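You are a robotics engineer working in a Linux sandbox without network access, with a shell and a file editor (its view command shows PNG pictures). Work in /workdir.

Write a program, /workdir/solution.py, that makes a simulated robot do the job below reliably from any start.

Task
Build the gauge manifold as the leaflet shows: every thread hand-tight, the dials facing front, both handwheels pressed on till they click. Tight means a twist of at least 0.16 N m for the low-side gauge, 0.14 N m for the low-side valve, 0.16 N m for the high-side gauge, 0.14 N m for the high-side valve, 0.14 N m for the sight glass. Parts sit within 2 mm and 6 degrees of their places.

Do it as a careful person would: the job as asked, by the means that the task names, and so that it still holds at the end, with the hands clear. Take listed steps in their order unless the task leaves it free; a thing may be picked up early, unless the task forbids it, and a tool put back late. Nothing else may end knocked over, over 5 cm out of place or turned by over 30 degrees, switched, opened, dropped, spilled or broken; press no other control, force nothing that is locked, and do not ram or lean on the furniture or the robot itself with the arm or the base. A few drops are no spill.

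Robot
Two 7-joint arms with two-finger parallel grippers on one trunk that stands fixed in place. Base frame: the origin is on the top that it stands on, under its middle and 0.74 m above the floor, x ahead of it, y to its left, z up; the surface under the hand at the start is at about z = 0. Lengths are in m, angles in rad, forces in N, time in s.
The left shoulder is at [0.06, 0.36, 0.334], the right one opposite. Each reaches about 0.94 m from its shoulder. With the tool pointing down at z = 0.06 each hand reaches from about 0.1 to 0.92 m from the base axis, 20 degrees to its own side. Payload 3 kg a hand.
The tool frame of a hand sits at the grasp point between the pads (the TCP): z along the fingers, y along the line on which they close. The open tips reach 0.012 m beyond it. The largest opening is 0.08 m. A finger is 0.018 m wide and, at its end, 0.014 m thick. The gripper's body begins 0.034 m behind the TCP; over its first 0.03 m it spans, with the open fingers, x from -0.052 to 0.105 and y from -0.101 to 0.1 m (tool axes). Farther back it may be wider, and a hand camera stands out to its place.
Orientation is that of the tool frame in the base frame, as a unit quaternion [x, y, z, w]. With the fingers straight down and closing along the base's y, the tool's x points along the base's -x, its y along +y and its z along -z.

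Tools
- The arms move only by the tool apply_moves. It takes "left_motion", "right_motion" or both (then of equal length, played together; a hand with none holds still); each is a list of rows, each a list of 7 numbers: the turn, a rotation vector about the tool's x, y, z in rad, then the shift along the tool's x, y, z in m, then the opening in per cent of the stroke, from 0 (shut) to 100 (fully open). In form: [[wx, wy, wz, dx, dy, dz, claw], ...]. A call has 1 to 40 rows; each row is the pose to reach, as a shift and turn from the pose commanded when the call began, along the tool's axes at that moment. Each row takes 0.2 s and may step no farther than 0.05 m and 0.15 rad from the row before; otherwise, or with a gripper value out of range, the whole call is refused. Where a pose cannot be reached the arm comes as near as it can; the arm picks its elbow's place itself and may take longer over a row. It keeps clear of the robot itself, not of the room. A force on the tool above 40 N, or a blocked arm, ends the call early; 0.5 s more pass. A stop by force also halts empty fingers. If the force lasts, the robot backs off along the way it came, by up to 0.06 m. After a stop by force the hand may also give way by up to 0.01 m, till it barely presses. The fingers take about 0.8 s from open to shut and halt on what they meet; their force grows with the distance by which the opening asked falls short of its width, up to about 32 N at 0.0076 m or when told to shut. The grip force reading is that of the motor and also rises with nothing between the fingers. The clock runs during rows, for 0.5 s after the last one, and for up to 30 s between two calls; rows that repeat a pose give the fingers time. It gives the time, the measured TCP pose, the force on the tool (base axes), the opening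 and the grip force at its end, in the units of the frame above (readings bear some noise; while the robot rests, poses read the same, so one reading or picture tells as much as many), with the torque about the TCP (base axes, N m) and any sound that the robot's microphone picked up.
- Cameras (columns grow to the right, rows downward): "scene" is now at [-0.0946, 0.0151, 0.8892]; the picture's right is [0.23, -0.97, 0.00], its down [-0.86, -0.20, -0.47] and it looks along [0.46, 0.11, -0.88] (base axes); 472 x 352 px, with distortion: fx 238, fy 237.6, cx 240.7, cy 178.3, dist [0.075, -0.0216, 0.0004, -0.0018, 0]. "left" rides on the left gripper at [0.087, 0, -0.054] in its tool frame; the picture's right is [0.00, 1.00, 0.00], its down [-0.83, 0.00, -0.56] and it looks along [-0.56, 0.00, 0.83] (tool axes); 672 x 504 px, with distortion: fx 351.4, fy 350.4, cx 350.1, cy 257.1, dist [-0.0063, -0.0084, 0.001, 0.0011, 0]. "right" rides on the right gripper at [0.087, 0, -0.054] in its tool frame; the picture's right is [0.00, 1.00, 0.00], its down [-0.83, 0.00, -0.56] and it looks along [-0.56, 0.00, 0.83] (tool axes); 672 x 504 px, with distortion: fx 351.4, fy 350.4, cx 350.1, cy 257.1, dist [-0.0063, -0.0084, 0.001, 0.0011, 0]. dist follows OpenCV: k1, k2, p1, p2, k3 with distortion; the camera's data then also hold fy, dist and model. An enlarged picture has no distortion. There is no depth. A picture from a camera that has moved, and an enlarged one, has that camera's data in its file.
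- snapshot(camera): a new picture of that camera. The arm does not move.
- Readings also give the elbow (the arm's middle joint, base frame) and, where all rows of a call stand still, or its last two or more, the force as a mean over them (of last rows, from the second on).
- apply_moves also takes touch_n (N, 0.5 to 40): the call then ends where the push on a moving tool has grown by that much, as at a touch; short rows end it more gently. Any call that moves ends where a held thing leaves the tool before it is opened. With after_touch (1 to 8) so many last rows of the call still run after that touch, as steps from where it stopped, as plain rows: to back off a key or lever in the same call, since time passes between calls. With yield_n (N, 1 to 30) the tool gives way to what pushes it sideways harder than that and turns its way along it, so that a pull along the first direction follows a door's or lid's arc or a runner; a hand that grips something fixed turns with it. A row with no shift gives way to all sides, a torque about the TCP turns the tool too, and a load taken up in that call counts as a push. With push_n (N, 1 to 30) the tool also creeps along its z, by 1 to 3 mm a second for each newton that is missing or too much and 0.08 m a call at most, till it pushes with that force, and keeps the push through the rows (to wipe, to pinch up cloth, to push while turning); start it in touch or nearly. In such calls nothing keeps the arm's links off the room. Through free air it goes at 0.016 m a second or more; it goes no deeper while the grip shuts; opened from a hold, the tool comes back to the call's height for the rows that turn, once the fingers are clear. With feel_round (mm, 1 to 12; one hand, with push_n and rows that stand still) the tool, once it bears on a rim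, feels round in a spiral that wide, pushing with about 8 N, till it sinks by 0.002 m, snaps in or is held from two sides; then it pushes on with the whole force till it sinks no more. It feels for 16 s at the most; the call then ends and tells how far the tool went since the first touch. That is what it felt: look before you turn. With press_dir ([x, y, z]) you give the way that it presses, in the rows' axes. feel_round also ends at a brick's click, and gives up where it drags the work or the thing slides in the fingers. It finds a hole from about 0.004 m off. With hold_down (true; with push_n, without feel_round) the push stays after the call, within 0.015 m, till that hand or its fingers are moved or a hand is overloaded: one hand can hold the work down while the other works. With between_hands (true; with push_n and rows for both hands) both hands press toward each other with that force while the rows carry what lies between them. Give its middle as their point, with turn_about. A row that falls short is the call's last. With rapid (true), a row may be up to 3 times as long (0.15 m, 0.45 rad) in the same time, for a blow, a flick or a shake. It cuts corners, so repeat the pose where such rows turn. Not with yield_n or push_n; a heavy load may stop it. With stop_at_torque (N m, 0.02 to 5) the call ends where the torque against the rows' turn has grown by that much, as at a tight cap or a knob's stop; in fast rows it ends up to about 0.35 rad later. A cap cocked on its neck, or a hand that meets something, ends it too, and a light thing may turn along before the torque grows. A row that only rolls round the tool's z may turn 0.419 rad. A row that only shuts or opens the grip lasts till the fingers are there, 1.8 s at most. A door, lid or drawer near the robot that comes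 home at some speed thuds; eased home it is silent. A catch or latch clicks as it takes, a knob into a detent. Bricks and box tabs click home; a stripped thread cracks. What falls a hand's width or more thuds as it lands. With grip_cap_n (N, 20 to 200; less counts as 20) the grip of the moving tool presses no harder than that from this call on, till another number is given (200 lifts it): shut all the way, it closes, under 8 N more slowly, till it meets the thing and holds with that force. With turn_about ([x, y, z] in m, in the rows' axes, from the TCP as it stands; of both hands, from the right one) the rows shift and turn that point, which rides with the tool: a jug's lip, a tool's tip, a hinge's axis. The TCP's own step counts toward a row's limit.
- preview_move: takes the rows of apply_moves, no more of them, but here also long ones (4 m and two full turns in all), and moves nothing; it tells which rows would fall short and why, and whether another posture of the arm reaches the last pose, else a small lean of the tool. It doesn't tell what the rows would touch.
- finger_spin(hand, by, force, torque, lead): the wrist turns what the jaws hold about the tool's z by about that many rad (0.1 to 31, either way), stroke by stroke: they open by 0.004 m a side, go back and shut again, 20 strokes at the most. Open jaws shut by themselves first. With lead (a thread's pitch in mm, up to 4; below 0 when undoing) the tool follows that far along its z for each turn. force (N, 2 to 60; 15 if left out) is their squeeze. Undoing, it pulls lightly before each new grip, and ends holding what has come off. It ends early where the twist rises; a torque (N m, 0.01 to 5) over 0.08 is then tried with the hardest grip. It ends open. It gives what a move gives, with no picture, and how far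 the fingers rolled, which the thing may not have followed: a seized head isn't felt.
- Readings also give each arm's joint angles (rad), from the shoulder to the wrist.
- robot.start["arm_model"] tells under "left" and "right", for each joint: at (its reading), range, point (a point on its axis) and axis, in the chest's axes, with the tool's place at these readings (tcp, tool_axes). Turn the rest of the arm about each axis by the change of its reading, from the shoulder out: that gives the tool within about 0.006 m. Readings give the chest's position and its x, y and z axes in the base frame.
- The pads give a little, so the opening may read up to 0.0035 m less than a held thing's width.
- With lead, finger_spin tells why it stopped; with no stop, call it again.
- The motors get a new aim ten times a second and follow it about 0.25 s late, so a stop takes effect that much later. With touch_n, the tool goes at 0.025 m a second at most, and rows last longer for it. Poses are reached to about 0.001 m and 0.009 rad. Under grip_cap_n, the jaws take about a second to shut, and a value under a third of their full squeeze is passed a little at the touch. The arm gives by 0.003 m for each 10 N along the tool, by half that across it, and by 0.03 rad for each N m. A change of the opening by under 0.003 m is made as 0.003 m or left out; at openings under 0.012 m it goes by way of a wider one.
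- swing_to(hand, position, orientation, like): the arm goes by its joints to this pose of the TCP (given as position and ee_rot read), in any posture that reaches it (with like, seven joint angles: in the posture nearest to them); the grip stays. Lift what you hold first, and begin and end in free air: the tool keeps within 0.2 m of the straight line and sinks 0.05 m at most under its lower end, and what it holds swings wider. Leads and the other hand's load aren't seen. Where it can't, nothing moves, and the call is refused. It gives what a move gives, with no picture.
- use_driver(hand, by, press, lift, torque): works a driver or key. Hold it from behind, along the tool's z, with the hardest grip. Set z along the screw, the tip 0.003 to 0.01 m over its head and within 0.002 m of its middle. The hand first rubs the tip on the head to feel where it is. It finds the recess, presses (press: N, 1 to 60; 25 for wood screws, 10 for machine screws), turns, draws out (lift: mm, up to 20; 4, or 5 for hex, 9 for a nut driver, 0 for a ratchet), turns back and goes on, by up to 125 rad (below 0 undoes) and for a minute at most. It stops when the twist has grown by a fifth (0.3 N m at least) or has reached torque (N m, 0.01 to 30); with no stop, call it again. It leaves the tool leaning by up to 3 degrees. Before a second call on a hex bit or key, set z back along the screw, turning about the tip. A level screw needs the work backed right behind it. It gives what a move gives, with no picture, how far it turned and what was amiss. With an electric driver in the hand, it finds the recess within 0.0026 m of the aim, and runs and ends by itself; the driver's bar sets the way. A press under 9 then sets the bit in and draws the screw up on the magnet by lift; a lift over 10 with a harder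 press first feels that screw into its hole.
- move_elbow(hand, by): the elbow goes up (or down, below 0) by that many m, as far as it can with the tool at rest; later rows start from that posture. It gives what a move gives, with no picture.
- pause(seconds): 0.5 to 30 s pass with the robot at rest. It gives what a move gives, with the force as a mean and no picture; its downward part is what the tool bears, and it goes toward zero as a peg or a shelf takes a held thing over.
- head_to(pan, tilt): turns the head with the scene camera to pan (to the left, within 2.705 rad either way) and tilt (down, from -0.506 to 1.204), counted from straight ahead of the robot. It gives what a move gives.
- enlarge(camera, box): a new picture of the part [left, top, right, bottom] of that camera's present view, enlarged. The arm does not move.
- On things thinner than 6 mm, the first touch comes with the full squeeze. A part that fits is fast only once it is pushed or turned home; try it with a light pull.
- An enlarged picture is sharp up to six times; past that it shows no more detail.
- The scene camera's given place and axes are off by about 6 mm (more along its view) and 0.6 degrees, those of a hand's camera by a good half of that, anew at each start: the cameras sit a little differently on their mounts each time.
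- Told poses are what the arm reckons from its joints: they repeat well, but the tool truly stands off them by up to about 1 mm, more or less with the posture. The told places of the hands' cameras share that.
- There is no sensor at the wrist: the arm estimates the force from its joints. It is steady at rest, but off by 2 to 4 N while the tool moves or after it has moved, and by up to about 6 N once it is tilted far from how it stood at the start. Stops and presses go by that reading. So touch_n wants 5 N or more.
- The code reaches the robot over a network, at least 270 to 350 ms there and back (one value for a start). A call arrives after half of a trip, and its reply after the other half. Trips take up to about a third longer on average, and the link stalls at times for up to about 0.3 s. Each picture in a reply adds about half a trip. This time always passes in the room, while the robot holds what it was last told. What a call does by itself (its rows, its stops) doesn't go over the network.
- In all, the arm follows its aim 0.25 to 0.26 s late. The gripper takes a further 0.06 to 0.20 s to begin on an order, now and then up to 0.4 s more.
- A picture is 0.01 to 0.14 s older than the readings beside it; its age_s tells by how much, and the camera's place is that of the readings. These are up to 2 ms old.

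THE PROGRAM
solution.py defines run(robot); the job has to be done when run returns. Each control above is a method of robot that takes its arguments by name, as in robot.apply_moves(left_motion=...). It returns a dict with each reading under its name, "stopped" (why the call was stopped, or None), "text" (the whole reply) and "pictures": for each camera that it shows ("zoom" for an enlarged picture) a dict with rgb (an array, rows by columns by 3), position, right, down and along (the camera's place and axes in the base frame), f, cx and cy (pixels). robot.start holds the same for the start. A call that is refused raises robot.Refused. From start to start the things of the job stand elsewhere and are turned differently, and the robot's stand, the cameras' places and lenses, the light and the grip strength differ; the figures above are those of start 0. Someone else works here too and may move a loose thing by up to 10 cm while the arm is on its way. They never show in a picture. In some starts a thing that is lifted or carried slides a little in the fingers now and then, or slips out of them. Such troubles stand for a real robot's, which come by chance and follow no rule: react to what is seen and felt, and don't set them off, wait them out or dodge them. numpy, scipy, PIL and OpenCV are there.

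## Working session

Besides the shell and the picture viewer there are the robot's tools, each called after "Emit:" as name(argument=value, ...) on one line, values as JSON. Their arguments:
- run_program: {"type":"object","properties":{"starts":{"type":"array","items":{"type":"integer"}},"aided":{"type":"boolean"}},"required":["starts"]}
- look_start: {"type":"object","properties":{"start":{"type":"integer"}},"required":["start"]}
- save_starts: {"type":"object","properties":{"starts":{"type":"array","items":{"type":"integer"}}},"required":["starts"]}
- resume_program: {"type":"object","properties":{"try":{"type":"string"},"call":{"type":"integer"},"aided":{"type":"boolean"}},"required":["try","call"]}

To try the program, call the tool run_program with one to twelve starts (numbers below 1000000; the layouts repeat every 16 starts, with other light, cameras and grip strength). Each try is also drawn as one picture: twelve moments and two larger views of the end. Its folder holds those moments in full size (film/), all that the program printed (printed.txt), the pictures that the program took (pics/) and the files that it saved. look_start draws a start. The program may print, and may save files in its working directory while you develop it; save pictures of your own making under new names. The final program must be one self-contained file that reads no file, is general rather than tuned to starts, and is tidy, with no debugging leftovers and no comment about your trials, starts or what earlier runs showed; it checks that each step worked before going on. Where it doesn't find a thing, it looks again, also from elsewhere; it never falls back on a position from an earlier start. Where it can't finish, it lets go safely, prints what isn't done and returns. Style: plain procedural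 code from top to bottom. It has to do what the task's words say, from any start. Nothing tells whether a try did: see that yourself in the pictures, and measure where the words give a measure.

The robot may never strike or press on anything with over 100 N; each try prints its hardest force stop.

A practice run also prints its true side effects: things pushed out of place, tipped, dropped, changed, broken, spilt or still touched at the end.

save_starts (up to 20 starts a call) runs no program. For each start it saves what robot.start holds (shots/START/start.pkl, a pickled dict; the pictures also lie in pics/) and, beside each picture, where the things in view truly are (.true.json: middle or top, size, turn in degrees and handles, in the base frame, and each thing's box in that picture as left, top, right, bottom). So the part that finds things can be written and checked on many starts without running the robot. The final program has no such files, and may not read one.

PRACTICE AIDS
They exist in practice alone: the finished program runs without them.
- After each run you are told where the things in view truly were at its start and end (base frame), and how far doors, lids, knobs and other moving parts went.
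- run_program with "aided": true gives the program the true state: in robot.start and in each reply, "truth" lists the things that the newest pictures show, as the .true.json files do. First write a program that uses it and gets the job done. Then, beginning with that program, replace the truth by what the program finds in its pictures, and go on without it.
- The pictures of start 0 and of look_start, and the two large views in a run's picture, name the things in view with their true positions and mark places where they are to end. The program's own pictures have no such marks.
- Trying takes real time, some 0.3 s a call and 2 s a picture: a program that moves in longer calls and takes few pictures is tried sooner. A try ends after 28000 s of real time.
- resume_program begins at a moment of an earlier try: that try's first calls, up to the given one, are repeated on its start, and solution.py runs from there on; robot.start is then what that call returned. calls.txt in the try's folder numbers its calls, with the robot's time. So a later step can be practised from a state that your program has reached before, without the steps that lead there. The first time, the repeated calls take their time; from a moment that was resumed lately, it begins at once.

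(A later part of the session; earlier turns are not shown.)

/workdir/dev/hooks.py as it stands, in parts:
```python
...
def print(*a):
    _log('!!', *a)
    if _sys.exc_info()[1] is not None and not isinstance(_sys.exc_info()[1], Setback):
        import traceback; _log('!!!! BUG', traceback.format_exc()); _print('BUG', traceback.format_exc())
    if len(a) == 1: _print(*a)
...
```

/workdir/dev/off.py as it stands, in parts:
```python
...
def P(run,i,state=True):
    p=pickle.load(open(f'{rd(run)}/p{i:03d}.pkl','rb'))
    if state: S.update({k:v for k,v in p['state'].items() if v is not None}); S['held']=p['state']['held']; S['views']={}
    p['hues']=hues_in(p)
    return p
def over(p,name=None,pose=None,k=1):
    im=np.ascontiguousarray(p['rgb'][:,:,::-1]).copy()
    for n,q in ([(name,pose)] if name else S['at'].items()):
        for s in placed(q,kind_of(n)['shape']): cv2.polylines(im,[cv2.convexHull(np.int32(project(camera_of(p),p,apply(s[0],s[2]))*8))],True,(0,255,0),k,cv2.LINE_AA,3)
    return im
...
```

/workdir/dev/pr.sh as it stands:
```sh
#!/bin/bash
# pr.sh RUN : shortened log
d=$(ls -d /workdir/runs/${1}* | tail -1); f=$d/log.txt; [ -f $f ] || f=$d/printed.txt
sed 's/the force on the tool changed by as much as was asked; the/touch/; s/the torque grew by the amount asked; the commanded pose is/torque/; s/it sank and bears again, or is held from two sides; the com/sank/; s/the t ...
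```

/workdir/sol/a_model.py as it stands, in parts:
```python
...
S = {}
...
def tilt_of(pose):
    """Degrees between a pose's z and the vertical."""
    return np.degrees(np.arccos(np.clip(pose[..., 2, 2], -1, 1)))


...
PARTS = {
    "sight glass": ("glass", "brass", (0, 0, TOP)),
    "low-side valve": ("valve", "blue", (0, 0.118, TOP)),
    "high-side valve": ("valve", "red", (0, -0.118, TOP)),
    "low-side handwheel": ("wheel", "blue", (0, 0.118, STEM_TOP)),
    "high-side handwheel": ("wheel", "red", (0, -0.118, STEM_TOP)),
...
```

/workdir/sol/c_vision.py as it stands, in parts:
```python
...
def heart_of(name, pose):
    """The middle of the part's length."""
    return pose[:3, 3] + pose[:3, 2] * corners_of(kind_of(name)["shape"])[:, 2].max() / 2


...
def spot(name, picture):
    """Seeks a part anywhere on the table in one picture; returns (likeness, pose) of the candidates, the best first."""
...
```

```bash
cd /workdir && cat sol/f_task.py; cat dev/hooks.py; cat dev/x5.py
```

```text
# ---------------------------------------------------------------- handling the parts

def holds(hand, across):
    return across - 0.007 < width(hand) < across + 0.004


def grasp(hand, across):
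    set_opening(hand, 0)
    if not holds(hand, across):
        raise Setback("the fingers did not close on it as they should")


def pick_up(name, job):
    hand, grip = job["hand"], job["grip"]
    park(other(hand))
    set_opening(hand, grip["opening"])
    travel(hand, job["posture"])
    before = S["at"][name]
    picture = photograph(hand, around(heart_of(name, before), kind_of(name)["size"] / 2 + 0.012))
    pose, scores = refine(name, before, [picture] + S["views"][name], [0.002] * 3 + [0.05] * 3)
    if scores[0] < 0.72:
        raise Setback("it is no longer where it was")
    goal = frame((pose @ inv(before) @ job["start"] - job["start"])[:3, 3]) @ job["start"]
    if not move(hand, goal, touch_n=8):
        raise Setback("the hand met something on its way to it")
    grasp(hand, grip["across"])
    lift(name, hand, grip)


def lift(name, hand, grip):
    start = tool(hand)
    move(hand, along(Z, 0.02) @ start, touch_n=15)
    if tool(hand)[2, 3] < start[2, 3] + 0.012:
        raise Setback("it could not be lifted")
    S["held"] = dict(name=name, hand=hand, pose=inv(grip["pose"]), grip=grip)
    del S["at"][name], S["views"][name]
    move(hand, LIFT @ start)
    check_hold()


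def check_hold():
    held = S["held"]
    if not holds(held["hand"], held["grip"]["across"]):
        raise Setback("it slipped out of the fingers")


def measure_hold():
    """Finds how the part sits in the fingers now."""
    held = S["held"]
    check_hold()
    hand, twist = tool(held["hand"]), 0.06 if held["grip"]["across"] > 0.05 else 0.01
    pose, score, _ = glance(held["hand"], held["name"], hand @ held["pose"], [0.0015, 0.0003, 0.002, twist, 0.08, twist], hand[:3, :3])
    if score > 0.7:
        held["pose"] = inv(hand) @ pose
        held["grip"] = dict(held["grip"], pose=inv(held["pose"]))
    return score > 0.7


def tool_for(goal):
    """The tool pose that brings the held part to the goal; a round part may have any turn about its axis."""
    held = S["held"]
    if PARTS[held["name"]][0] != "gauge":
        goal = goal @ about(Z, yaw_of(inv(goal) @ tool(held["hand"]) @ held["pose"]))
    return goal @ inv(held["pose"])


def lower_into(goal, depth):
    """Lowers the held part into its hole, feeling round for it if it bears on the rim; tells whether it went in."""
    held = S["held"]
    hand, sink, end = held["hand"], kind_of(held["name"])["sink"], tool_for(goal)

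    def is_in():
        return (tool(hand) @ held["pose"])[2, 3] < goal[2, 3] + depth - 0.45 * sink

    move(hand, along(Z, depth + 0.004) @ end, touch_n=8)
    move(hand, along(Z, depth - sink - 0.001) @ end, touch_n=6)
    check_hold()
    if not is_in():
        play(hand, np.zeros((10, 6)), push_n=8, feel_round=4, press_dir=-tool(hand)[2, :3])
    measure_hold()
    return is_in()


def put_down(job):
    """Takes the held part to its place, lets go and backs away; returns the part's pose."""
    held, hand, goal = S["held"], job["hand"], job["goal"]
    travel(hand, job["put"])
    if not job["depth"]:
        measure_hold()
        move(hand, along(Z, -0.002) @ tool_for(goal), touch_n=6)
    else:
        for _ in range(3):
            if not measure_hold():
                raise Setback("it sits badly in the fingers")
            if clearance(along(Z, 0.002) @ tool_for(goal), hand_balls(held["grip"]["opening"]), obstacles()) < 0:
                raise Setback("it has shifted too far in the fingers")
            if lower_into(goal, job["depth"]):
                break
            move(hand, ABOVE @ tool(hand))
        else:
            raise Setback("it would not go in")
    pose = tool(hand) @ held["pose"]
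    if job["depth"]:
        pose = goal @ frame((job["depth"] - kind_of(held["name"])["sink"]) * Z, np.radians(yaw_of(inv(goal) @ pose)) * Z)
    set_opening(hand, held["grip"]["opening"])
    S["held"], S["at"][held["name"]], S["turned"][held["name"]] = None, pose, 0
    move(hand, tool(hand) @ HOVER)
    return pose


def in_the_way(name, points, possible):
    """The loose part near the points without which, and the still nearer ones, a step becomes possible; None if there is none."""
    known = dict(S["at"])
    distances = {part: norm(heart_of(part, pose) - points, axis=1).min() for part, pose in known.items() if part != name and part not in S["done"]}
    culprit = None
    for part in sorted(distances, key=distances.get):
        del S["at"][part]
        if distances[part] < 0.2 and possible():
            culprit = part
            break
    S["at"] = known
    return culprit


def handy_move(name, places=None, legs=3):
    """The first move of a way over spare places to one of the places, with the cost of the whole way; or None."""
    spots = spare_places(name)
    job = plan(name, S["at"][name], spots)
    if job is None or places is None:
        return job
    for _ in range(legs - 1):
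        places = dict(spots, cost=spots["cost"] + onward_costs(name, spots["pose"], places))
        job = plan(name, S["at"][name], places)
        if job:
            return job
    return None


def carry(name, job):
    pick_up(name, job)
    return put_down(job)


def shove(name, job):
    """Pushes a part that the fingers cannot get round into the open."""
    hand = job["hand"]
    park(other(hand))
    set_opening(hand, 0)
    travel(hand, job["posture"])
    if move(hand, job["start"], touch_n=8):
        move(hand, job["end"], touch_n=8)
        S["at"][name] = frame((tool(hand) - job["start"])[:3, 3] * (0.9, 0.9, 0)) @ S["at"][name]
    del S["views"][name]
    move(hand, ABOVE @ tool(hand), touch_n=15)


def make_way(name, places=None, chain=()):
    """Moves a part to a handier spot, or else a neighbour that is in the way; tells whether it was the part itself."""
    locate(name)
    points = np.vstack([heart_of(name, S["at"][name])] + ([places["pose"][:, :3, 3]] if places else []))
    means = [(carry, lambda: plan(name, S["at"][name], places) or handy_move(name, places))] if places else []
    for action, planner in means + [(carry, lambda: handy_move(name)), (shove, lambda: plan_push(name))]:
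        job = planner()
        if job:
            action(name, job)
            return True
        neighbour = in_the_way(name, points, planner)
        if neighbour and neighbour not in chain:
            make_way(neighbour, None, chain + (name,))
            return False
    raise Setback(f"no grip was found for the {name}")


def free_early(name):
    """Moves a part to a free patch now if it would be hard to get at once the parts before it are in place."""
    for _ in range(4):
        known, earlier = S["at"], list(PARTS)[:list(PARTS).index(name)]
        S["at"] = {part: home_of(part) for part in earlier}
        later = plan(name, known[name], spare_places(name))
        S["at"] = {}
        now = plan(name, known[name], spare_places(name))
        S["at"] = known
        if now is None or later and later["cost"] < now["cost"] + 2 or make_way(name):
            return


def bring(name, mouths, yaws=range(0, 360, 15), lean=72):
    """Stands the part in one of these holes, by way of a spare place if it is hard to take there straight."""
    for attempt in range(8):
        locate(name)
        if any(stands_in(name, mouth) for mouth in mouths):
            return
        places = places_in(name, mouths, yaws, lean)
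        job = plan(name, S["at"][name], places)
        if job and job["cost"] > 5.5 + 2 * attempt + 3 * S["doubt"]:
            job = min(job, handy_move(name, places, 2) or job, key=lambda job: job["cost"])
        if job is None:
            make_way(name, places)
        else:
            confirm(job["hand"], name, carry(name, job))
    raise Setback("it did not stay in its hole")


def come_over(name, height, opening, sweeps):
    """Brings a hand straight over the part's place; returns the hand, the tool's pose at that height and its sweep."""
    offer = plan_over(name, height, opening, sweeps)
    if offer is None:
        neighbour = in_the_way(name, mouth_of(name)[None, :3, 3], lambda: plan_over(name, height, opening, sweeps))
        if neighbour:
            make_way(neighbour)
        raise Setback("no hand could get over its place")
    hand, posture, goal, sweep = offer
    park(other(hand))
    set_opening(hand, opening)
    travel(hand, posture)
    return hand, goal, sweep


def straddle(name):
    """Lowers an open hand round the head of a part in its hole; returns the hand, its sweep and the roll that suits the head."""
    height, opening, _, sweeps, _ = kind_of(name)["head"]
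    hand, goal, sweep = come_over(name, height, opening, sweeps)
    if not move(hand, goal, touch_n=8):
        raise Setback("the hand met something on its way down")
    move(hand, goal)
    return hand, sweep, 0 if PARTS[name][0] == "glass" else np.radians(yaw_of(inv(goal) @ S["at"][name] @ about(Y, 180)) + 90)


def screw_in(name):
    """Turns a part that stands in its hole clockwise, stroke by stroke, till it is tight."""
    _, opening, across, _, period = kind_of(name)["head"]
    is_gauge, full = PARTS[name][0] == "gauge", 2 * PI * kind_of(name)["turns"]
    short, last, torque = (0.15, 0.3, 0.3) if is_gauge else (1.5, PI / 3, 0.22)
    hand, sweep, flats = straddle(name)
    at, tight = 0, False
    for _ in range(45):
        at += roll(hand, (flats + 0.15) % period - 0.15 - at)
        grasp(hand, across)
        left, start = full - S["turned"][name], at
        if left > 1.25 * short:
            at += roll(hand, min(sweep - at, left - short), stop_at_torque=0.5)
        if left - (at - start) < 1.25 * short and at < sweep - 0.12 or "torque" in str(S["reply"]["stopped"]):
            before, by = tool(hand), np.clip(sweep - at, 0.15, last)
            tight = "torque asked" in str(call("finger_spin", hand=hand, by=by, force=25, torque=torque, lead=1)["stopped"])
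            at += np.radians(yaw_of(inv(before) @ tool(hand)))
        S["turned"][name] += at - start
        flats = at
        set_opening(hand, opening)
        if tight:
            break
    yaw = (yaw_of(inv(home_of(name)) @ tool(hand) @ about(Y, 180)) + 180) % 180 - 90
    move(hand, tool(hand) @ HOVER)
    confirm(hand, name, home_of(name) @ about(Z, yaw))
    if not tight:
        raise Setback("it did not get tight")


def take_out(name):
    """Turns a tight part back till it is off its thread, and lifts it out of its hole."""
    _, opening, across, _, period = kind_of(name)["head"]
    hand, _, flats = straddle(name)
    at = 0
    for _ in range(30):
        set_opening(hand, opening)
        at += roll(hand, (flats - 0.15) % period + 0.15 - at)
        grasp(hand, across)
        hold, gone = inv(tool(hand)) @ S["at"][name], roll(hand, -at, stop_at_torque=0.6)
        at = flats = at + gone
        S["at"][name] = tool(hand) @ hold
        S["turned"][name] += gone
        if S["turned"][name] < (0.3 if S["reply"]["stopped"] else -2):
            break
    S["turned"][name] = 0
    lift(name, hand, dict(pose=inv(hold), across=across, opening=opening, cost=0, rough=False))


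def press_on(name):
    """Presses a handwheel that sits on its stem home with the fingertips."""
    top = kind_of(name)["seat"] + 0.016 + 0.012
    hand, goal, _ = come_over(name, top + 0.002, 0, (0,))
    move(hand, along(Z, -0.004) @ goal, touch_n=6)
    if not S["clicked"]:
        play(hand, np.zeros((15, 6)), push_n=30)
    move(hand, goal @ HOVER)
    confirm(hand, name, home_of(name))
    if not S["clicked"]:
        raise Setback("it did not click")


def askew(name):
    """By how many degrees a gauge's dial misses the front."""
    return abs(yaw_of(inv(S["bench"]) @ S["at"][name])) if PARTS[name][0] == "gauge" else 0


def sits_wrong(name):
    """Whether a part that is tight got so too early, or with its dial turned from the front."""
    if askew(name) > 5 or S["turned"][name] < 4.5 * PI and S["at"][name][2, 3] > kind_of(name)["seat"] + 0.002:
        return True
    return PARTS[name][0] == "gauge" and look_closely(name) and askew(name) > 30


def install(name):
    """Puts one part in its place, fastens it and checks how it sits."""
    kind, mouth = PARTS[name][0], mouth_of(name)
    locate(name)
    if not stands_in(name, mouth):
        if kind == "gauge":
            bring(name, racks(name))
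        S["clicked"] = False
        bring(name, [mouth], *{"gauge": ([1], 12), "wheel": (range(0, 360, 15), 50)}.get(kind, ()))
    S["turned"].setdefault(name, 0)
    press_on(name) if kind == "wheel" else screw_in(name)
    if not stands_in(name, mouth):
        raise Setback("it does not sit as it should")
    if kind != "wheel" and sits_wrong(name):
        take_out(name)
        raise Setback("it got tight in the wrong place")
    S["done"].add(name)


def let_go():
    """Lowers the held part straight down onto whatever is under it, and lets go."""
    held = S["held"]
    hand = held["hand"]
    move(hand, along(Z, -tool(hand)[2, 3]) @ tool(hand), touch_n=6)
    set_opening(hand, width(hand) + 0.016)
    S["held"] = None
    move(hand, LIFT @ tool(hand), touch_n=15)


def recover():
    """After a setback: sets down what a hand carries, or else lets go and backs away from whatever is near."""
    held = S["held"]
    if held and width(held["hand"]) > 0.009:
        held["grip"] = dict(held["grip"], across=width(held["hand"]), opening=min(width(held["hand"]) + 0.016, 0.08))
        places = spare_places(held["name"])
        job = plan(held["name"], None, dict(places, cost=places["cost"] + 6 * S["doubt"] * (places["depth"] > 0)))
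        let_go() if job is None else put_down(job)
    S["held"] = None
    for hand in set(HANDS) - S["parked"]:
        if not S["opening"][hand]:
            set_opening(hand, width(hand) + 0.015)
        if clearance(tool(hand), hand_balls(width(hand)), obstacles()) < 0.03:
            move(hand, tool(hand) @ HOVER, touch_n=15)


def persist(step, *names, tries=10):
    """Tries a step till it works out; tells whether it did."""
    for attempt in range(tries):
        S["doubt"] = 0.4 * attempt
        try:
            if attempt:
                recover()
            step(*names)
            return True
        except (Setback, ValueError, LookupError, cv2.error) as setback:
            print(*names, "-", setback)
            for name in names:
                S["views"].pop(name, None)
    return False


def run(robot):
    start = robot.start
    S.clear()
    S.update(robot=robot, reply=start, lens=start["pictures"], at={}, views={}, turned={}, done=set(), parked=set(),
             held=None, clicked=False, doubt=0, dice=np.random.default_rng(0), opening=dict.fromkeys(HANDS, 0.08))
    S["arm"] = {hand: read_arm(hand) for hand in HANDS}
    S["mount"] = {hand: inv(tool(hand)) @ camera_in(S["lens"][hand]) for hand in HANDS}
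    S["fix"] = dict.fromkeys(S["lens"], np.eye(4))
    S["grips"] = {kind: make_grips(kind) for kind in KINDS}

    if persist(set_up, tries=3):
        for name in PARTS:
            if name in S["at"]:
                persist(free_early, name, tries=3)
        for name in PARTS:
            if not persist(install, name):
                break
    if not persist(recover, tries=3) and S["held"]:
        persist(let_go, tries=1)
    for hand in HANDS:
        persist(park, hand, tries=2)
    missing = [name for name in PARTS if name not in S["done"]]
    print("Not done: " + ", ".join(missing) if missing else "The gauge manifold is built.")


# ======== development hooks ========
import pickle as _pk, time as _tm, sys as _sys
np.set_printoptions(precision=4, suppress=True, linewidth=170)
_D = dict(n=0, pics=0, truth={}, cpu=0)
_print = print
def _log(*a):
    with open('log.txt', 'a') as f: _print(f"[{S['reply']['time_s']:.0f}s #{_D['n']}]", *a, file=f)
def print(*a):
    _log('!!', *a)
    if _sys.exc_info()[1] is not None and not isinstance(_sys.exc_info()[1], Setback):
        import traceback; _log('!!!! BUG', traceback.format_exc()); _print('BUG', traceback.format_exc())
    if len(a) == 1: _print(*a)
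_call = call
def call(control, **k):
    _D['n'] += 1
    q0 = joints(k['hand']) if control == 'swing_to' else None
    try: r = _call(control, **k)
    except Refusal as e:
        _D['n'] -= 1; _log('  REFUSED', e, 'from', joints(k['hand']) if 'hand' in k else '', tool(k['hand'])[:3,3] if 'hand' in k else '', 'to', k.get('like'), k.get('position')); raise
    for t in r.get('truth') or []: _D['truth'][t['name']] = t
    if q0 is not None and (r.get('stopped') or np.abs(joints(k['hand']) - k['like']).max() > 0.12):
        _log('  SWING off', k['hand'], q0.round(2), 'like', np.round(k['like'], 2), 'got', joints(k['hand']).round(2))
    heard = [l for l in r['text'].splitlines() if 'heard' in l]
    if r.get('stopped') or heard or 'feel_round' in k:
        h = k.get('hand') or ('left' if 'left_motion' in k else 'right')
        _log('  stop', control, {a: b for a, b in k.items() if a in ('touch_n', 'push_n', 'feel_round', 'stop_at_torque')}, str(r['stopped']).split(':')[-1][:60], heard, 'z', r[h+'_position'][2], 'w', r[h+'_gripper_width'], 'F', r[h+'_wrist_force'])
    return r
_photo = photograph
def photograph(*a, **k):
    p = _photo(*a, **k); _D['pics'] += 1; p['id'] = _D['pics']; p['truth'] = dict(_D['truth'])
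    st = {k: S.get(k) for k in ('bench', 'leaflet', 'at', 'fix', 'held', 'done', 'mount')}
    _pk.dump(dict({k: v for k, v in p.items() if k != 'hues'}, state=st, q={h: joints(h) for h in HANDS}, tools={h: tool(h) for h in HANDS}), open(f"p{_D['pics']:03d}.pkl", 'wb'))
    return p
def _err(name, pose):
    t = _D['truth'].get(name); s = f"at {heart_of(name, pose)} tilt {tilt_of(pose):.0f}"
    return s + (f" ERR {((heart_of(name, pose) - t['centre'])*1000).round(1)} ttilt {t['tilt']} tyaw {t['yaw']}" if t else '') + f" yaw {yaw_of(pose):.0f}"
def _wrap(fn, say):
    def w(*a, **k):
        t = _tm.process_time(); r = fn(*a, **k); m = say(r, *a)
        if m is not None: _log(fn.__name__, m, f'cpu {_tm.process_time()-t:.1f}')
        return r
    globals()[fn.__name__] = w
_wrap(align_cameras, lambda r, p: f"misfit {r:.2f} bench {S['bench'][:3,3]} yaw {yaw_of(S['bench']):.2f} " + ' '.join(f"{c} {(np.r_[f[:3,3], turn_of(f)]*1000).round(1)}" for c, f in S['fix'].items()))
_wrap(find_leaflet, lambda r, p: 'None' if r is None else f"{r[:3,3]} {yaw_of(r):.1f}")
_wrap(take_stock, lambda r, p: f"p{p['id']}" + ''.join(f"\n      {n} {_err(n, q)}" for n, q in S['at'].items() if n not in S['views']))
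_wrap(measure, lambda r, n, near, p: f"{n} p{_D['pics']} scores {np.round(r[1],2)} " + _err(n, r[0]))
_wrap(glance, lambda r, h, n, *a: f"{n} p{_D['pics']} {r[1]:.2f} " + _err(n, r[0]) + f" moved {((heart_of(n, r[0])-heart_of(n, a[0]))*1000).round(1)}")
_wrap(plan, lambda r, n, s, p: None if r is None else f"{n} {r['hand']} cost {r['cost']:.1f} lean {180-tilt_of(r.get('start',r['goal']@r['grip']['pose'])):.0f}/{180-tilt_of(r['goal'] @ r['grip']['pose']):.0f} across {r['grip']['across']} open {r['grip']['opening']:.3f} gc {r['grip']['cost']:.1f} goal {r['goal'][:3,3]} {tilt_of(r['goal']):.0f}")
_wrap(plan_push, lambda r, n: f"{n} None" if r is None else f"{n} {r['hand']} cost {r['cost']:.1f} lean {180-tilt_of(r['start']):.0f} from {r['start'][:3,3]} by {(r['end']-r['start'])[:2,3]}")
_wrap(plan_over, lambda r, n, *a: f"{n} {r[0]} sweep {np.degrees(r[3]):.0f}")
_wrap(pick_up, lambda r, n, j: f"{n} p{_D['pics']} scores {np.round(_D['sc'],2)} w {width(j['hand'])}")
_wrap(lower_into, lambda r, g, d: f"{r} depth {g[2,3]+d-(tool(S['held']['hand']) @ S['held']['pose'])[2,3]:.4f} off {(((tool(S['held']['hand']) @ S['held']['pose'])[:2,3]-g[:2,3])*1000).round(1)}")
_wrap(screw_in, lambda r, n: f"{n} turned {S['turned'][n]/2/PI:.2f}")
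_wrap(install, lambda r, n: f"{n} DONE")
_refine = refine
def refine(*a, **k):
    r = _refine(*a, **k); _D['po'], _D['sc'] = r; return r

# practice probe: every part is dropped on purpose once or twice
_DR = dict(rng=None, left={})
_put_down, _run, _persist = put_down, run, persist
def _drop(tag):
    held = S['held']; _log('DROP', held['name'], tag, 'at', (tool(held['hand']) @ held['pose'])[:3, 3] - S['bench'][:3, 3]); _DR['left'][held['name']] -= 1
    S['held'] = None; set_opening(held['hand'], width(held['hand']) + 0.02); call('pause', seconds=1.5)
    raise Setback('dropped on purpose')
def put_down(job):
    rng, held = _DR['rng'], S['held']
    if _DR['left'][held['name']] > 0 and rng.random() < 0.8:
        how = rng.integers(3)
        if how == 0 : _drop('after lift')
        travel(job['hand'], job['put'])
        if how == 2:
            goal = frame((*rng.normal(0, 0.025, 2), rng.uniform(0.02, 0.07))) @ tool(job['hand'])
            if clearance(goal, hand_balls(0.08), obstacles()) > 0.02: move(job['hand'], goal, touch_n=10)
        _drop('over the place')
    return _put_down(job)
def persist(step, *names, tries=10): return _persist(step, *names, tries=tries + 2 * (tries == 10))
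def run(robot):
    _DR['rng'] = np.random.default_rng(int(abs(sum(robot.start['left_position'])) * 1e4) + int(robot.start['pictures']['scene']['rgb'].sum()))
    _DR['left'] = {n: 2 for n in PARTS}; _run(robot)
```

```bash
cd /workdir && dev/pr.sh 031_start43 220 | sed -n 1,400p | grep -n "" | sed -n 20,140p
```

```text
20:[119s #46] !! sight glass - dropped on purpose
21:[123s #54] take_stock p13
22: low gauge at [0.2945 0.2793 0.0459] tilt 0 ERR [-0.5 -0.7 -0.1] ttilt 0 tyaw -54.0 yaw 35
23: sight glass at [0.3377 0.0693 0.0128] tilt 56 ERR [3.7 0.3 1.8] ttilt 0 tyaw 168.0 yaw 174
24:[149s #59] measure sight glass p15 scores [0.91 0.95] at [0.334 0.0694 0.0117] tilt 0 ERR [0. 0.4 0.7] ttilt 0 tyaw 168.0 yaw -7
25:[149s #59] plan sight glass right cost 0.4 lean 0/0 across 0.028 open 0.043 gc 0.1 goal [0.2549 0.1202 0.041 ] 0
26:[163s #66] pick_up sight glass p16 scores [0.94 0.91 0.95] w 0.0267
27:[166s #68] glance sight glass p17 0.94 at [0.254 0.1223 0.0906] tilt 2 ERR [-1. 1.3 -0.4] ttilt 0 tyaw -94.0 yaw 90 moved [-0.8 1.5 -2.1]
28:[170s #71] glance sight glass p18 0.93 at [0.2543 0.1209 0.0509] tilt 1 ERR [-0.7 0.9 -0.1] ttilt 0 tyaw -92.0 yaw 90 moved [-0.5 0.5 0.2]
29:[170s #71] lower_into True depth 0.0061 off [-0.5 0.5]
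30:[174s #74] glance sight glass p19 0.95 at [0.2546 0.1204 0.0517] tilt 1 ERR [-0.4 0.4 0.7] ttilt 0 tyaw -92.0 yaw 90 moved [-0.3 0.2 -0.3]
31:[174s #74] plan_over sight glass right sweep 180
32:[239s #105] stop {'stop_at_torque': 0.5} torque z 0.0601 w 0.0264 F [-1.6, 0.5, 1.0]
33:[250s #106] stop finger_spin {} tight z 0.06 w 0.0415 F [-0.2, 0.3, -1.3]
34:[253s #109] glance sight glass p20 0.95 at [0.2547 0.1206 0.0484] tilt 1 ERR [-0.3 0.6 0.4] ttilt 0 tyaw -90.0 yaw -19 moved [-0.1 0.5 0.4]
35:[253s #109] screw_in sight glass turned 3.22
36:[253s #109] install sight glass DONE
37:[259s #117] take_stock p21
38: low gauge at [0.2945 0.2794 0.0459] tilt 0 ERR [-0.5 -0.6 -0.1] ttilt 0 tyaw -54.0 yaw 35
39:[289s #126] measure low valve p24 scores [0.96 0.95] at [0.0645 0.1261 0.0113] tilt 89 ERR [-0.5 -0.9 0.3] ttilt 90 tyaw -87.0 yaw -86
40:[289s #126] plan low valve right cost 2.2 lean 9/10 across 0.024 open 0.039 gc 0.1 goal [0.173 0.1157 0.011 ] 90
41:[289s #126] plan low valve right cost 8.6 lean 9/10 across 0.024 open 0.039 gc 0.1 goal [ 0.2658 -0.1498 0.011 ] 90
42:[310s #134] pick_up low valve p25 scores [0.92 0.95 0.91] w 0.0242
43:[314s #135] REFUSED swing_to was refused: it found no way there; nothing moved from [ 0.873 0.178 0.354 2.517 0.82 -0.023 -0.565] [0.2935 0.1136 0.1636] to [ 1.31 -0.1812 -0.2644 2.5906 2.7623 -0.476 1.2982] [ 0.2687 -0.
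44:[314s #135] REFUSED swing_to was refused: it found no way there; nothing moved from [ 0.873 0.178 0.354 2.517 0.82 -0.023 -0.565] [0.2935 0.1136 0.1636] to [ 1.0983 -0.0002 0.0395 2.5517 1.8008 -0.2492 0.3594] [ 0.3643 -
45:[317s #136] REFUSED swing_to was refused: it found no way there; nothing moved from [ 0.969 0.087 0.213 2.545 1.265 -0.141 -0.056] [0.3476 0.056 0.1943] to [ 1.0983 -0.0002 0.0395 2.5517 1.8008 -0.2492 0.3594] [ 0.3643 -
46:[317s #136] REFUSED swing_to was refused: it found no way there; nothing moved from [ 0.969 0.087 0.213 2.545 1.265 -0.141 -0.056] [0.3476 0.056 0.1943] to [ 1.4802 -0.2233 -0.2943 2.3911 2.7623 -0.476 1.3584] [ 0.2655 -
47:[317s #136] REFUSED swing_to was refused: it found no way there; nothing moved from [ 0.969 0.087 0.213 2.545 1.265 -0.141 -0.056] [0.3476 0.056 0.1943] to [ 1.2246 -0.0681 -0.0407 2.468 2.0137 -0.3085 0.6512] [0.352 0.0
48:[320s #137] SWING off right [ 0.97 0.09 0.21 2.54 1.26 -0.14 -0.06] like [ 1.1 0.01 0.09 2.51 1.64 -0.22 0.3 ] got [ 0.96 0. 0.23 2.52 1.61 -0.22 0.33]
49:[321s #138] REFUSED swing_to was refused: it found no way there; nothing moved from [ 1.173 -0.07 0.009 2.47 2.021 -0.3 0.641] [0.3519 0.0065 0.2581] to [ 1.4802 -0.2233 -0.2943 2.3911 2.7623 -0.476 1.3584] [ 0.2655 -0.0
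50:[328s #142] glance low valve p26 0.95 at [ 0.244 -0.1501 0.0498] tilt 92 ERR [-1. -0.1 -0.2] ttilt 92 tyaw 167.0 yaw 180 moved [-0.7 -0.3 -0.5]
51:[331s #143] stop {'touch_n': 6} touch z 0.0191 w 0.0242 F [0.0, -0.1, 2.0]
52:[346s #150] measure low valve p28 scores [0.53 0.94] at [ 0.243 -0.1498 0.0105] tilt 87 ERR [-2. 0.2 -0.5] ttilt 90 tyaw -180.0 yaw -166
53:[353s #158] take_stock p29
54: low gauge at [0.2944 0.2793 0.0459] tilt 0 ERR [-0.6 -0.7 -0.1] ttilt 0 tyaw -54.0 yaw 35
55:[378s #165] measure low valve p32 scores [0.69 0.59] at [ 0.1522 0.1759 -0.0095] tilt 0 ERR [-92.8 325.9 -20.5] ttilt 90 tyaw -180.0 yaw 10
56:[401s #176] measure low valve p36 scores [0.96 0.96] at [ 0.2458 -0.1503 0.0122] tilt 89 ERR [ 0.8 -0.3 1.2] ttilt 90 tyaw -180.0 yaw 179
57:[401s #176] plan low valve left cost 4.7 lean 39/50 across 0.024 open 0.039 gc 0.1 goal [0.2549 0.2382 0.04 ] 0
58:[416s #183] pick_up low valve p37 scores [0.94 0.95 0.96] w 0.0242
59:[416s #183] DROP low valve after lift at [ 0.0115 -0.269 0.0816]
60:[420s #185] !! low valve - dropped on purpose
61:[427s #194] take_stock p38
62: low gauge at [0.2944 0.2793 0.0459] tilt 0 ERR [-0.6 -0.7 -0.1] ttilt 0 tyaw -54.0 yaw 35
63:[453s #201] measure low valve p41 scores [0.69 0.59] at [ 0.1527 0.1773 -0.0108] tilt 0 ERR [-80.3 297.3 -21.8] ttilt 90 tyaw -178.0 yaw -10
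64:[479s #211] measure low valve p44 scores [0.56 0.61] at [0.1635 0.1795 0.0083] tilt 139 ERR [-69.5 299.5 -2.7] ttilt 90 tyaw -178.0 yaw 110
65:[498s #220] measure low valve p47 scores [0.95 0.95] at [ 0.2335 -0.1197 0.0127] tilt 89 ERR [0.5 0.3 1.7] ttilt 90 tyaw -178.0 yaw 96
66:[498s #220] plan low valve right cost 5.6 lean 39/50 across 0.024 open 0.039 gc 0.1 goal [0.2549 0.2382 0.04 ] 0
67:[513s #225] SWING off right [ 0.43 -0.21 0.07 2.14 -0.17 1.54 -0.15] like [ 1.05 0.28 0.09 2.51 -0.36 1. -0.16] got [ 0.94 0.2 0.1 2.44 -0.35 1.11 -0.14]
68:[513s #225] stop swing_to {} the force on the tool passed its limit at 154 N (the readin z 0.1115 w 0.0394 F [-1.0, 0.8, 6.1]
69:[513s #225] !! low valve - the right arm's swing fell short: stopped (right hand): the force on the tool passed its limit at 154 N (the readings are from after the stop); the commanded pose is now the measured one
70:[519s #226] SWING off right [ 0.94 0.2 0.1 2.44 -0.35 1.11 -0.14] like [ 0.79 0.01 0.04 2.63 0.13 0.81 -2.94] got [ 0.62 0.01 0.2 2.63 0.12 0.81 -2.94]
71:[524s #230] measure low valve p49 scores [0.93 0.95] at [ 0.233 -0.1197 0.0113] tilt 90 ERR [-0. 0.3 0.3] ttilt 90 tyaw -178.0 yaw 96
72:[524s #230] plan low valve right cost 6.0 lean 40/50 across 0.024 open 0.039 gc 0.1 goal [0.2549 0.2382 0.04 ] 0
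73:[537s #235] stop {'touch_n': 8} touch z 0.0342 w 0.0391 F [-2.5, -1.2, 1.4]
74:[537s #235] !! low valve - the hand met something on its way to it
75:[552s #242] measure low valve p52 scores [0.94 0.95] at [ 0.2332 -0.1192 0.0119] tilt 90 ERR [0.2 0.8 0.9] ttilt 90 tyaw -178.0 yaw 96
76:[552s #242] plan low valve right cost 6.9 lean 40/50 across 0.024 open 0.032 gc 0.7 goal [0.2549 0.2382 0.04 ] 0
77:[566s #247] stop {'touch_n': 8} touch z 0.0249 w 0.0322 F [-0.7, -0.6, 0.9]
78:[566s #247] !! low valve - the hand met something on its way to it
79:[582s #255] measure low valve p55 scores [0.95 0.94] at [ 0.234 -0.1194 0.0125] tilt 89 ERR [1. 0.6 1.5] ttilt 90 tyaw -178.0 yaw 91
80:[582s #255] plan low valve right cost 7.0 lean 39/50 across 0.024 open 0.039 gc 0.1 goal [0.2549 0.2382 0.04 ] 0
81:[600s #262] stop {'touch_n': 8} touch z 0.0255 w 0.0391 F [-2.1, -0.4, 0.1]
82:[600s #262] !! low valve - the hand met something on its way to it
83:[615s #268] SWING off right [-0.06 0.25 0.81 2.34 -0.04 1.65 -2.8 ] like [ 0.53 -0.04 0.02 2.46 0.19 1. -2.72] got [ 0.33 -0.04 0.22 2.46 0.2 1. -2.72]
84:[615s #269] measure low valve p58 scores [0.96 0.95] at [ 0.2331 -0.119 0.0115] tilt 90 ERR [0.1 1. 0.5] ttilt 90 tyaw -178.0 yaw 91
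85:[615s #269] plan low valve right cost 8.1 lean 40/50 across 0.024 open 0.039 gc 0.1 goal [0.2549 0.2382 0.04 ] 0
86:[626s #273] stop {'touch_n': 8} touch z 0.0258 w 0.0391 F [-1.8, 0.5, 0.7]
87:[626s #273] !! low valve - the hand met something on its way to it
88:[643s #281] measure low valve p61 scores [0.96 0.96] at [ 0.2336 -0.1191 0.0121] tilt 90 ERR [0.6 0.9 1.1] ttilt 90 tyaw -178.0 yaw 92
89:[643s #281] plan low valve right cost 11.0 lean 40/50 across 0.024 open 0.039 gc 0.1 goal [0.2549 0.2382 0.04 ] 0
90:[661s #288] stop {'touch_n': 8} touch z 0.0259 w 0.0391 F [-1.5, 0.0, 2.7]
91:[661s #288] !! low valve - the hand met something on its way to it
92:[677s #296] measure low valve p64 scores [0.96 0.95] at [ 0.2338 -0.119 0.0125] tilt 90 ERR [0.8 1. 1.5] ttilt 90 tyaw -178.0 yaw 94
93:[677s #296] plan low valve left cost 10.2 lean 40/50 across 0.024 open 0.039 gc 0.1 goal [0.2549 0.2382 0.04 ] 0
94:[689s #300] stop {'touch_n': 8} the force on the tool passed its limit at 40 N (the reading z 0.0255 w 0.0394 F [2.7, -2.0, 1.1]
95:[689s #300] !! low valve - the hand met something on its way to it
96:[703s #306] measure low valve p67 scores [0.95 0.95] at [ 0.2334 -0.1193 0.0119] tilt 89 ERR [0.4 0.7 0.9] ttilt 90 tyaw -178.0 yaw 94
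97:[703s #306] plan low valve right cost 7.1 lean 39/50 across 0.024 open 0.039 gc 0.1 goal [0.2549 0.2382 0.04 ] 0
98:[719s #313] stop {'touch_n': 8} touch z 0.0251 w 0.0391 F [-1.6, -0.2, 2.7]
99:[719s #313] !! low valve - the hand met something on its way to it
100:[739s #321] measure low valve p70 scores [0.95 0.94] at [ 0.2335 -0.1196 0.012 ] tilt 90 ERR [0.5 0.4 1. ] ttilt 90 tyaw -178.0 yaw 98
101:[739s #321] plan low valve left cost 11.3 lean 40/50 across 0.024 open 0.039 gc 0.1 goal [0.2549 0.2382 0.04 ] 0
102:[751s #325] stop {'touch_n': 8} touch z 0.0257 w 0.0394 F [2.6, -1.3, 2.1]
103:[751s #325] !! low valve - the hand met something on its way to it
104:[765s #331] measure low valve p73 scores [0.95 0.95] at [ 0.2338 -0.1196 0.0128] tilt 89 ERR [0.8 0.4 1.8] ttilt 90 tyaw -178.0 yaw 96
105:[765s #331] plan low valve right cost 14.7 lean 39/50 across 0.024 open 0.032 gc 0.7 goal [0.2549 0.2382 0.04 ] 0
106:[784s #338] stop {'touch_n': 8} touch z 0.0249 w 0.0322 F [-1.8, 0.0, 2.6]
107:[784s #338] !! low valve - the hand met something on its way to it
108:[803s #346] measure low valve p76 scores [0.94 0.94] at [ 0.2339 -0.1195 0.0121] tilt 90 ERR [0.9 0.5 1.1] ttilt 90 tyaw -178.0 yaw 97
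109:[803s #346] plan low valve right cost 11.1 lean 40/50 across 0.024 open 0.039 gc 0.1 goal [0.2549 0.2382 0.04 ] 0
110:[819s #353] stop {'touch_n': 8} touch z 0.0259 w 0.0391 F [-2.4, -0.5, 1.1]
111:[819s #353] !! low valve - the hand met something on its way to it
112:[827s #356] !! Not done: low valve, high valve, low wheel, high handwheel, low gauge, high gauge
```

```bash
cd /workdir && cat dev/off.py; cat dev/mont.py; cat dev/ed.py; ls runs/031_start43 | head -30; sed -n 215,232p runs/031_start43/calls.txt | cut -c1-400
```

```text
"""offline access to the solution's functions with a saved picture's state"""
import glob, pickle, sys, time
exec(''.join(open(f).read() for f in sorted(glob.glob('/workdir/sol/[a-f]_*.py'))))
sys.path.insert(0,'/workdir/dev')
from mont import mont
np.set_printoptions(precision=4, suppress=True, linewidth=170)
def rd(run): return sorted(glob.glob(f'/workdir/runs/{run}*'))[-1]
def P(run,i,state=True):
    p=pickle.load(open(f'{rd(run)}/p{i:03d}.pkl','rb'))
    if state: S.update({k:v for k,v in p['state'].items() if v is not None}); S['held']=p['state']['held']; S['views']={}
    p['hues']=hues_in(p)
    return p
def over(p,name=None,pose=None,k=1):
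    im=np.ascontiguousarray(p['rgb'][:,:,::-1]).copy()
    for n,q in ([(name,pose)] if name else S['at'].items()):
        for s in placed(q,kind_of(n)['shape']): cv2.polylines(im,[cv2.convexHull(np.int32(project(camera_of(p),p,apply(s[0],s[2]))*8))],True,(0,255,0),k,cv2.LINE_AA,3)
    return im
def pieceim(pc,name,pose):
    m=draw(pc,name,pose,floor_under(name,pose)); out=[]
    for c in (0,1): out.append(np.dstack([1-pc['trust'][c],m[c],pc['seen'][c]]))
    return cv2.resize((np.hstack(out)*255).astype(np.uint8),None,fx=3,fy=3,interpolation=cv2.INTER_NEAREST)
def arms(k=0):
    st=pickle.load(open(f'/workdir/shots/{k}/start.pkl','rb'));S['reply']=st;S['arm']={h:read_arm(h) for h in HANDS}
    S.update(doubt=0,dice=np.random.default_rng(0),parked=set(HANDS),grips={k:make_grips(k) for k in KINDS})
import sys, pickle, cv2, numpy as np, glob, os
def load(f):
    return pickle.load(open(f, 'rb'))['rgb'][:, :, ::-1] if f.endswith('.pkl') else cv2.imread(f)
def mont(files, cols=3, w=448, out='/workdir/tmp/a.png', gamma=0.8):
    ims = []
    for f in files:
        im = load(f) if isinstance(f, str) else f
        s = min(w/im.shape[1], w*0.75/im.shape[0])
        im = cv2.resize(im, None, fx=s, fy=s, interpolation=cv2.INTER_AREA if s < 1 else cv2.INTER_CUBIC)
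        im = (255*(im/255.)**gamma).astype(np.uint8)
        c = np.zeros((int(w*0.75)+1, w+1, 3), np.uint8); c[:im.shape[0], :im.shape[1]] = im
        if isinstance(f, str): cv2.putText(c, os.path.basename(f)[:-4], (4, 14), 0, 0.45, (0, 255, 255), 1)
        ims.append(c)
    while len(ims) % cols: ims.append(np.zeros_like(ims[0]))
    cv2.imwrite(out, np.vstack([np.hstack(ims[i:i+cols]) for i in range(0, len(ims), cols)]))
if __name__ == '__main__':
    d, cols, w = sys.argv[1], int(sys.argv[2]), int(sys.argv[3])
    d = sorted(glob.glob(f'/workdir/runs/{d}*'))[-1]
    fs = [f for p in sys.argv[4:] for f in sorted(glob.glob(f'{d}/{p}' + ('' if p.endswith('.png') else '.pkl')))]
    mont(fs, cols, w)
def sub(f,old,new):
    s=open(f).read(); assert s.count(old)==1,(f,old,s.count(old)); open(f,'w').write(s.replace(old,new))
def between(f,a,b,new):
    s=open(f).read(); i=s.index(a); j=s.index(b,i); open(f,'w').write(s[:i]+new+s[j:])
A,B,C,D,E,F=['/workdir/sol/'+n+'.py' for n in 'a_model b_arm c_vision d_look e_plan f_task'.split()]
calls.txt
film
film.png
log.txt
p001.pkl
p002.pkl
p003.pkl
p004.pkl
p005.pkl
p006.pkl
p007.pkl
p008.pkl
p009.pkl
p010.pkl
p011.pkl
p012.pkl
p013.pkl
p014.pkl
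p015.pkl
p016.pkl
p017.pkl
p018.pkl
p019.pkl
p020.pkl
p021.pkl
p022.pkl
p023.pkl
p024.pkl
p025.pkl
p026.pkl
215 491.0 s swing_to
216 491.4 s enlarge
217 493.8 s swing_to
218 494.2 s enlarge
219 498.5 s swing_to
220 498.9 s enlarge
221 504.3 s swing_to
222 507.0 s swing_to
223 508.1 s apply_moves
224 510.9 s swing_to
225 512.9 s swing_to
226 518.7 s swing_to
227 519.1 s enlarge
228 521.7 s swing_to
229 523.7 s swing_to
230 524.0 s enlarge
231 527.1 s apply_moves
232 532.1 s swing_to
```

```bash
cd /workdir && dev/pr.sh 031_start43 200 | sed -n 1,20p; cat > tmp/q.py <<'E'
exec(open('/workdir/dev/off.py').read())
for i in (12,13,21,47,49):
    p=P('031_start43',i); print(i,{n:heart_of(n,q).round(3).tolist() for n,q in S['at'].items()})
p=P('031_start43',38)
cv2.imwrite('/workdir/tmp/a.png',cv2.resize(over(p),None,fx=0.6,fy=0.6,interpolation=cv2.INTER_AREA))
E
python tmp/q.py
```

```text
[10s #9] find_leaflet [0.407 0.187 0. ] -1.0
[10s #9] take_stock p1
 low gauge at [0.2946 0.2723 0.0459] tilt 0 ERR [-0.4 -7.7 -0.1] ttilt 0 tyaw -54.0 yaw 36
 high gauge at [ 0.31 -0.082 0.052] tilt 0 ERR [ 0. -7. -0.] ttilt 0 tyaw -90.0 yaw 0
 sight glass at [0.3353 0.0628 0.0103] tilt 2 ERR [ 1.3 -5.2 -0.7] ttilt 0 tyaw 170.0 yaw 1
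[44s #19] SWING off left [ 0.59 -0.09 0.04 2.58 0.24 0.92 -2.68] like [ 1.11 -0.12 0.05 2.52 -0.3 0.96 -0.73] got [ 0.99 -0.12 0.17 2.52 -0.28 0.95 -0.74]
[75s #33] align_cameras misfit 0.33 bench [0.2549 0.1202 0. ] yaw -0.02 scene [-0.5 0.2 -6.3 -1.7 -5.4 3.8] right [-0.8 -1.3 6.4 -0.4 -2.8 -4.8] left [-1.3 -0.6 3.7 -2.2 -1.3 4.6]
[75s #33] find_leaflet [0.4039 0.1941 0. ] -1.0
[75s #33] take_stock p1
 low gauge at [0.2944 0.2793 0.0459] tilt 0 ERR [-0.6 -0.7 -0.1] ttilt 0 tyaw -54.0 yaw 35
 sight glass at [0.3373 0.0684 0.0128] tilt 56 ERR [3.3 0.4 1.8] ttilt 0 tyaw 170.0 yaw -177
[75s #33] plan sight glass right cost 3.0 lean 4/4 across 0.028 open 0.043 gc 0.1 goal [0.3578 0.2056 0.0066] 56
[75s #33] plan sight glass right cost 2.8 lean 4/4 across 0.028 open 0.043 gc 0.1 goal [0.3578 0.1397 0.0066] 56
[75s #33] plan low gauge right cost 1.0 lean 20/20 across 0.026 open 0.044 gc 0.0 goal [ 0.3098 -0.0749 0.01 ] 0
[75s #33] plan low gauge right cost 0.5 lean 20/20 across 0.026 open 0.044 gc 0.0 goal [ 0.3098 -0.0749 0.01 ] 0
[96s #37] measure sight glass p11 scores [0.95 0.93] at [0.334 0.0678 0.0116] tilt 0 ERR [-0. -0.2 0.6] ttilt 0 tyaw 170.0 yaw 1
[96s #37] plan sight glass right cost 0.4 lean 0/0 across 0.028 open 0.043 gc 0.1 goal [0.2549 0.1202 0.041 ] 0
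[115s #44] pick_up sight glass p12 scores [0.93 0.95 0.92] w 0.0264
[115s #44] DROP sight glass after lift at [ 0.0793 -0.0514 0.0713]
[119s #46] !! sight glass - dropped on purpose
12 {'low-side gauge': [0.294, 0.279, 0.046], 'sight glass': [0.334, 0.068, 0.012]}
13 {'low-side gauge': [0.294, 0.279, 0.046]}
21 {'low-side gauge': [0.294, 0.279, 0.046], 'sight glass': [0.255, 0.121, 0.048]}
47 {'low-side gauge': [0.294, 0.279, 0.046], 'sight glass': [0.255, 0.121, 0.048], 'low-side valve': [0.233, -0.119, 0.012]}
49 {'low-side gauge': [0.294, 0.279, 0.046], 'sight glass': [0.255, 0.121, 0.048], 'low-side valve': [0.234, -0.12, 0.013]}
```

View /workdir/tmp/a.png

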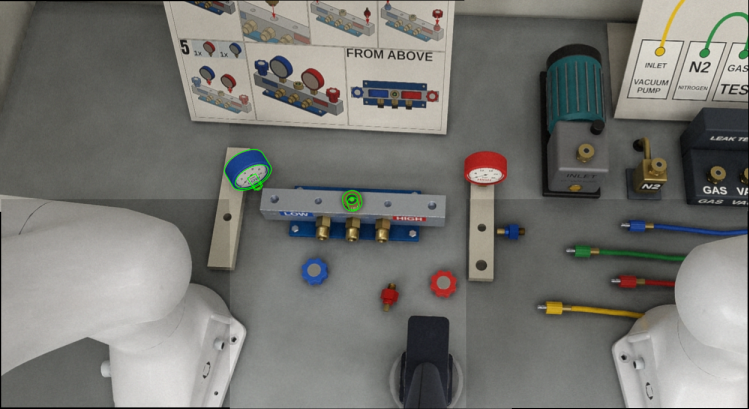

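```bash
cd /workdir && cat > tmp/q.py <<'E'
exec(open('/workdir/dev/off.py').read())
p=P('031_start43',38)
print(p['rgb'].shape)
for n in PARTS:
    r=spot(n,p); print(n,[(round(s,2),heart_of(n,q).round(3).tolist(),round(tilt_of(q))) for s,q in r], p['truth'].get(n,{}).get('centre'))
h=p['hues']
im=np.dstack([h['blue'],h['brass'],h['red']])*255
cv2.imwrite('/workdir/tmp/a.png',np.vstack([p['rgb'][100:600,300:1000,::-1],im[100:600,300:1000]]).astype(np.uint8))
E
python tmp/q.py
```

```text
(682, 1248, 3)
sight glass [(np.float32(0.0), [0.321, -0.209, 0.011], 0), (np.float32(0.0), [0.285, 0.139, 0.011], 0), (np.float32(0.0), [0.244, -0.092, 0.011], 0), (np.float32(0.0), [0.245, -0.126, 0.011], 0), (np.float32(0.0), [0.15, 0.069, 0.011], 0), (np.float32(0.0), [0.116, 0.075, 0.011], 0)] [0.255, 0.12, 0.048]
low-side valve [(np.float32(0.0), [0.245, -0.108, 0.011], 90), (np.float32(0.0), [0.169, 0.189, 0.011], 90)] [0.233, -0.12, 0.011]
high-side valve [(np.float32(0.0), [0.341, -0.097, 0.011], 90), (np.float32(0.0), [0.159, -0.005, 0.011], 90), (np.float32(0.0), [0.134, 0.072, 0.011], 90)] [0.12, 0.059, 0.011]
low-side handwheel [(np.float32(0.0), [0.246, -0.109, 0.008], 0), (np.float32(0.0), [0.171, 0.19, 0.008], 0)] [0.156, 0.173, 0.008]
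high-side handwheel [(np.float32(0.0), [0.339, -0.102, 0.02], 103), (np.float32(0.0), [0.161, -0.004, 0.008], 0), (np.float32(0.0), [0.134, 0.072, 0.008], 0)] [0.146, -0.02, 0.008]
low-side gauge [(np.float32(0.9), [0.294, 0.279, 0.046], 0), (np.float32(0.0), [0.169, 0.189, 0.013], 90)] [0.295, 0.28, 0.046]
high-side gauge [(np.float32(0.0), [0.318, -0.069, 0.013], 90), (np.float32(0.0), [0.158, -0.004, 0.013], 90), (np.float32(0.0), [0.133, 0.072, 0.013], 90)] [0.31, -0.075, 0.052]
```

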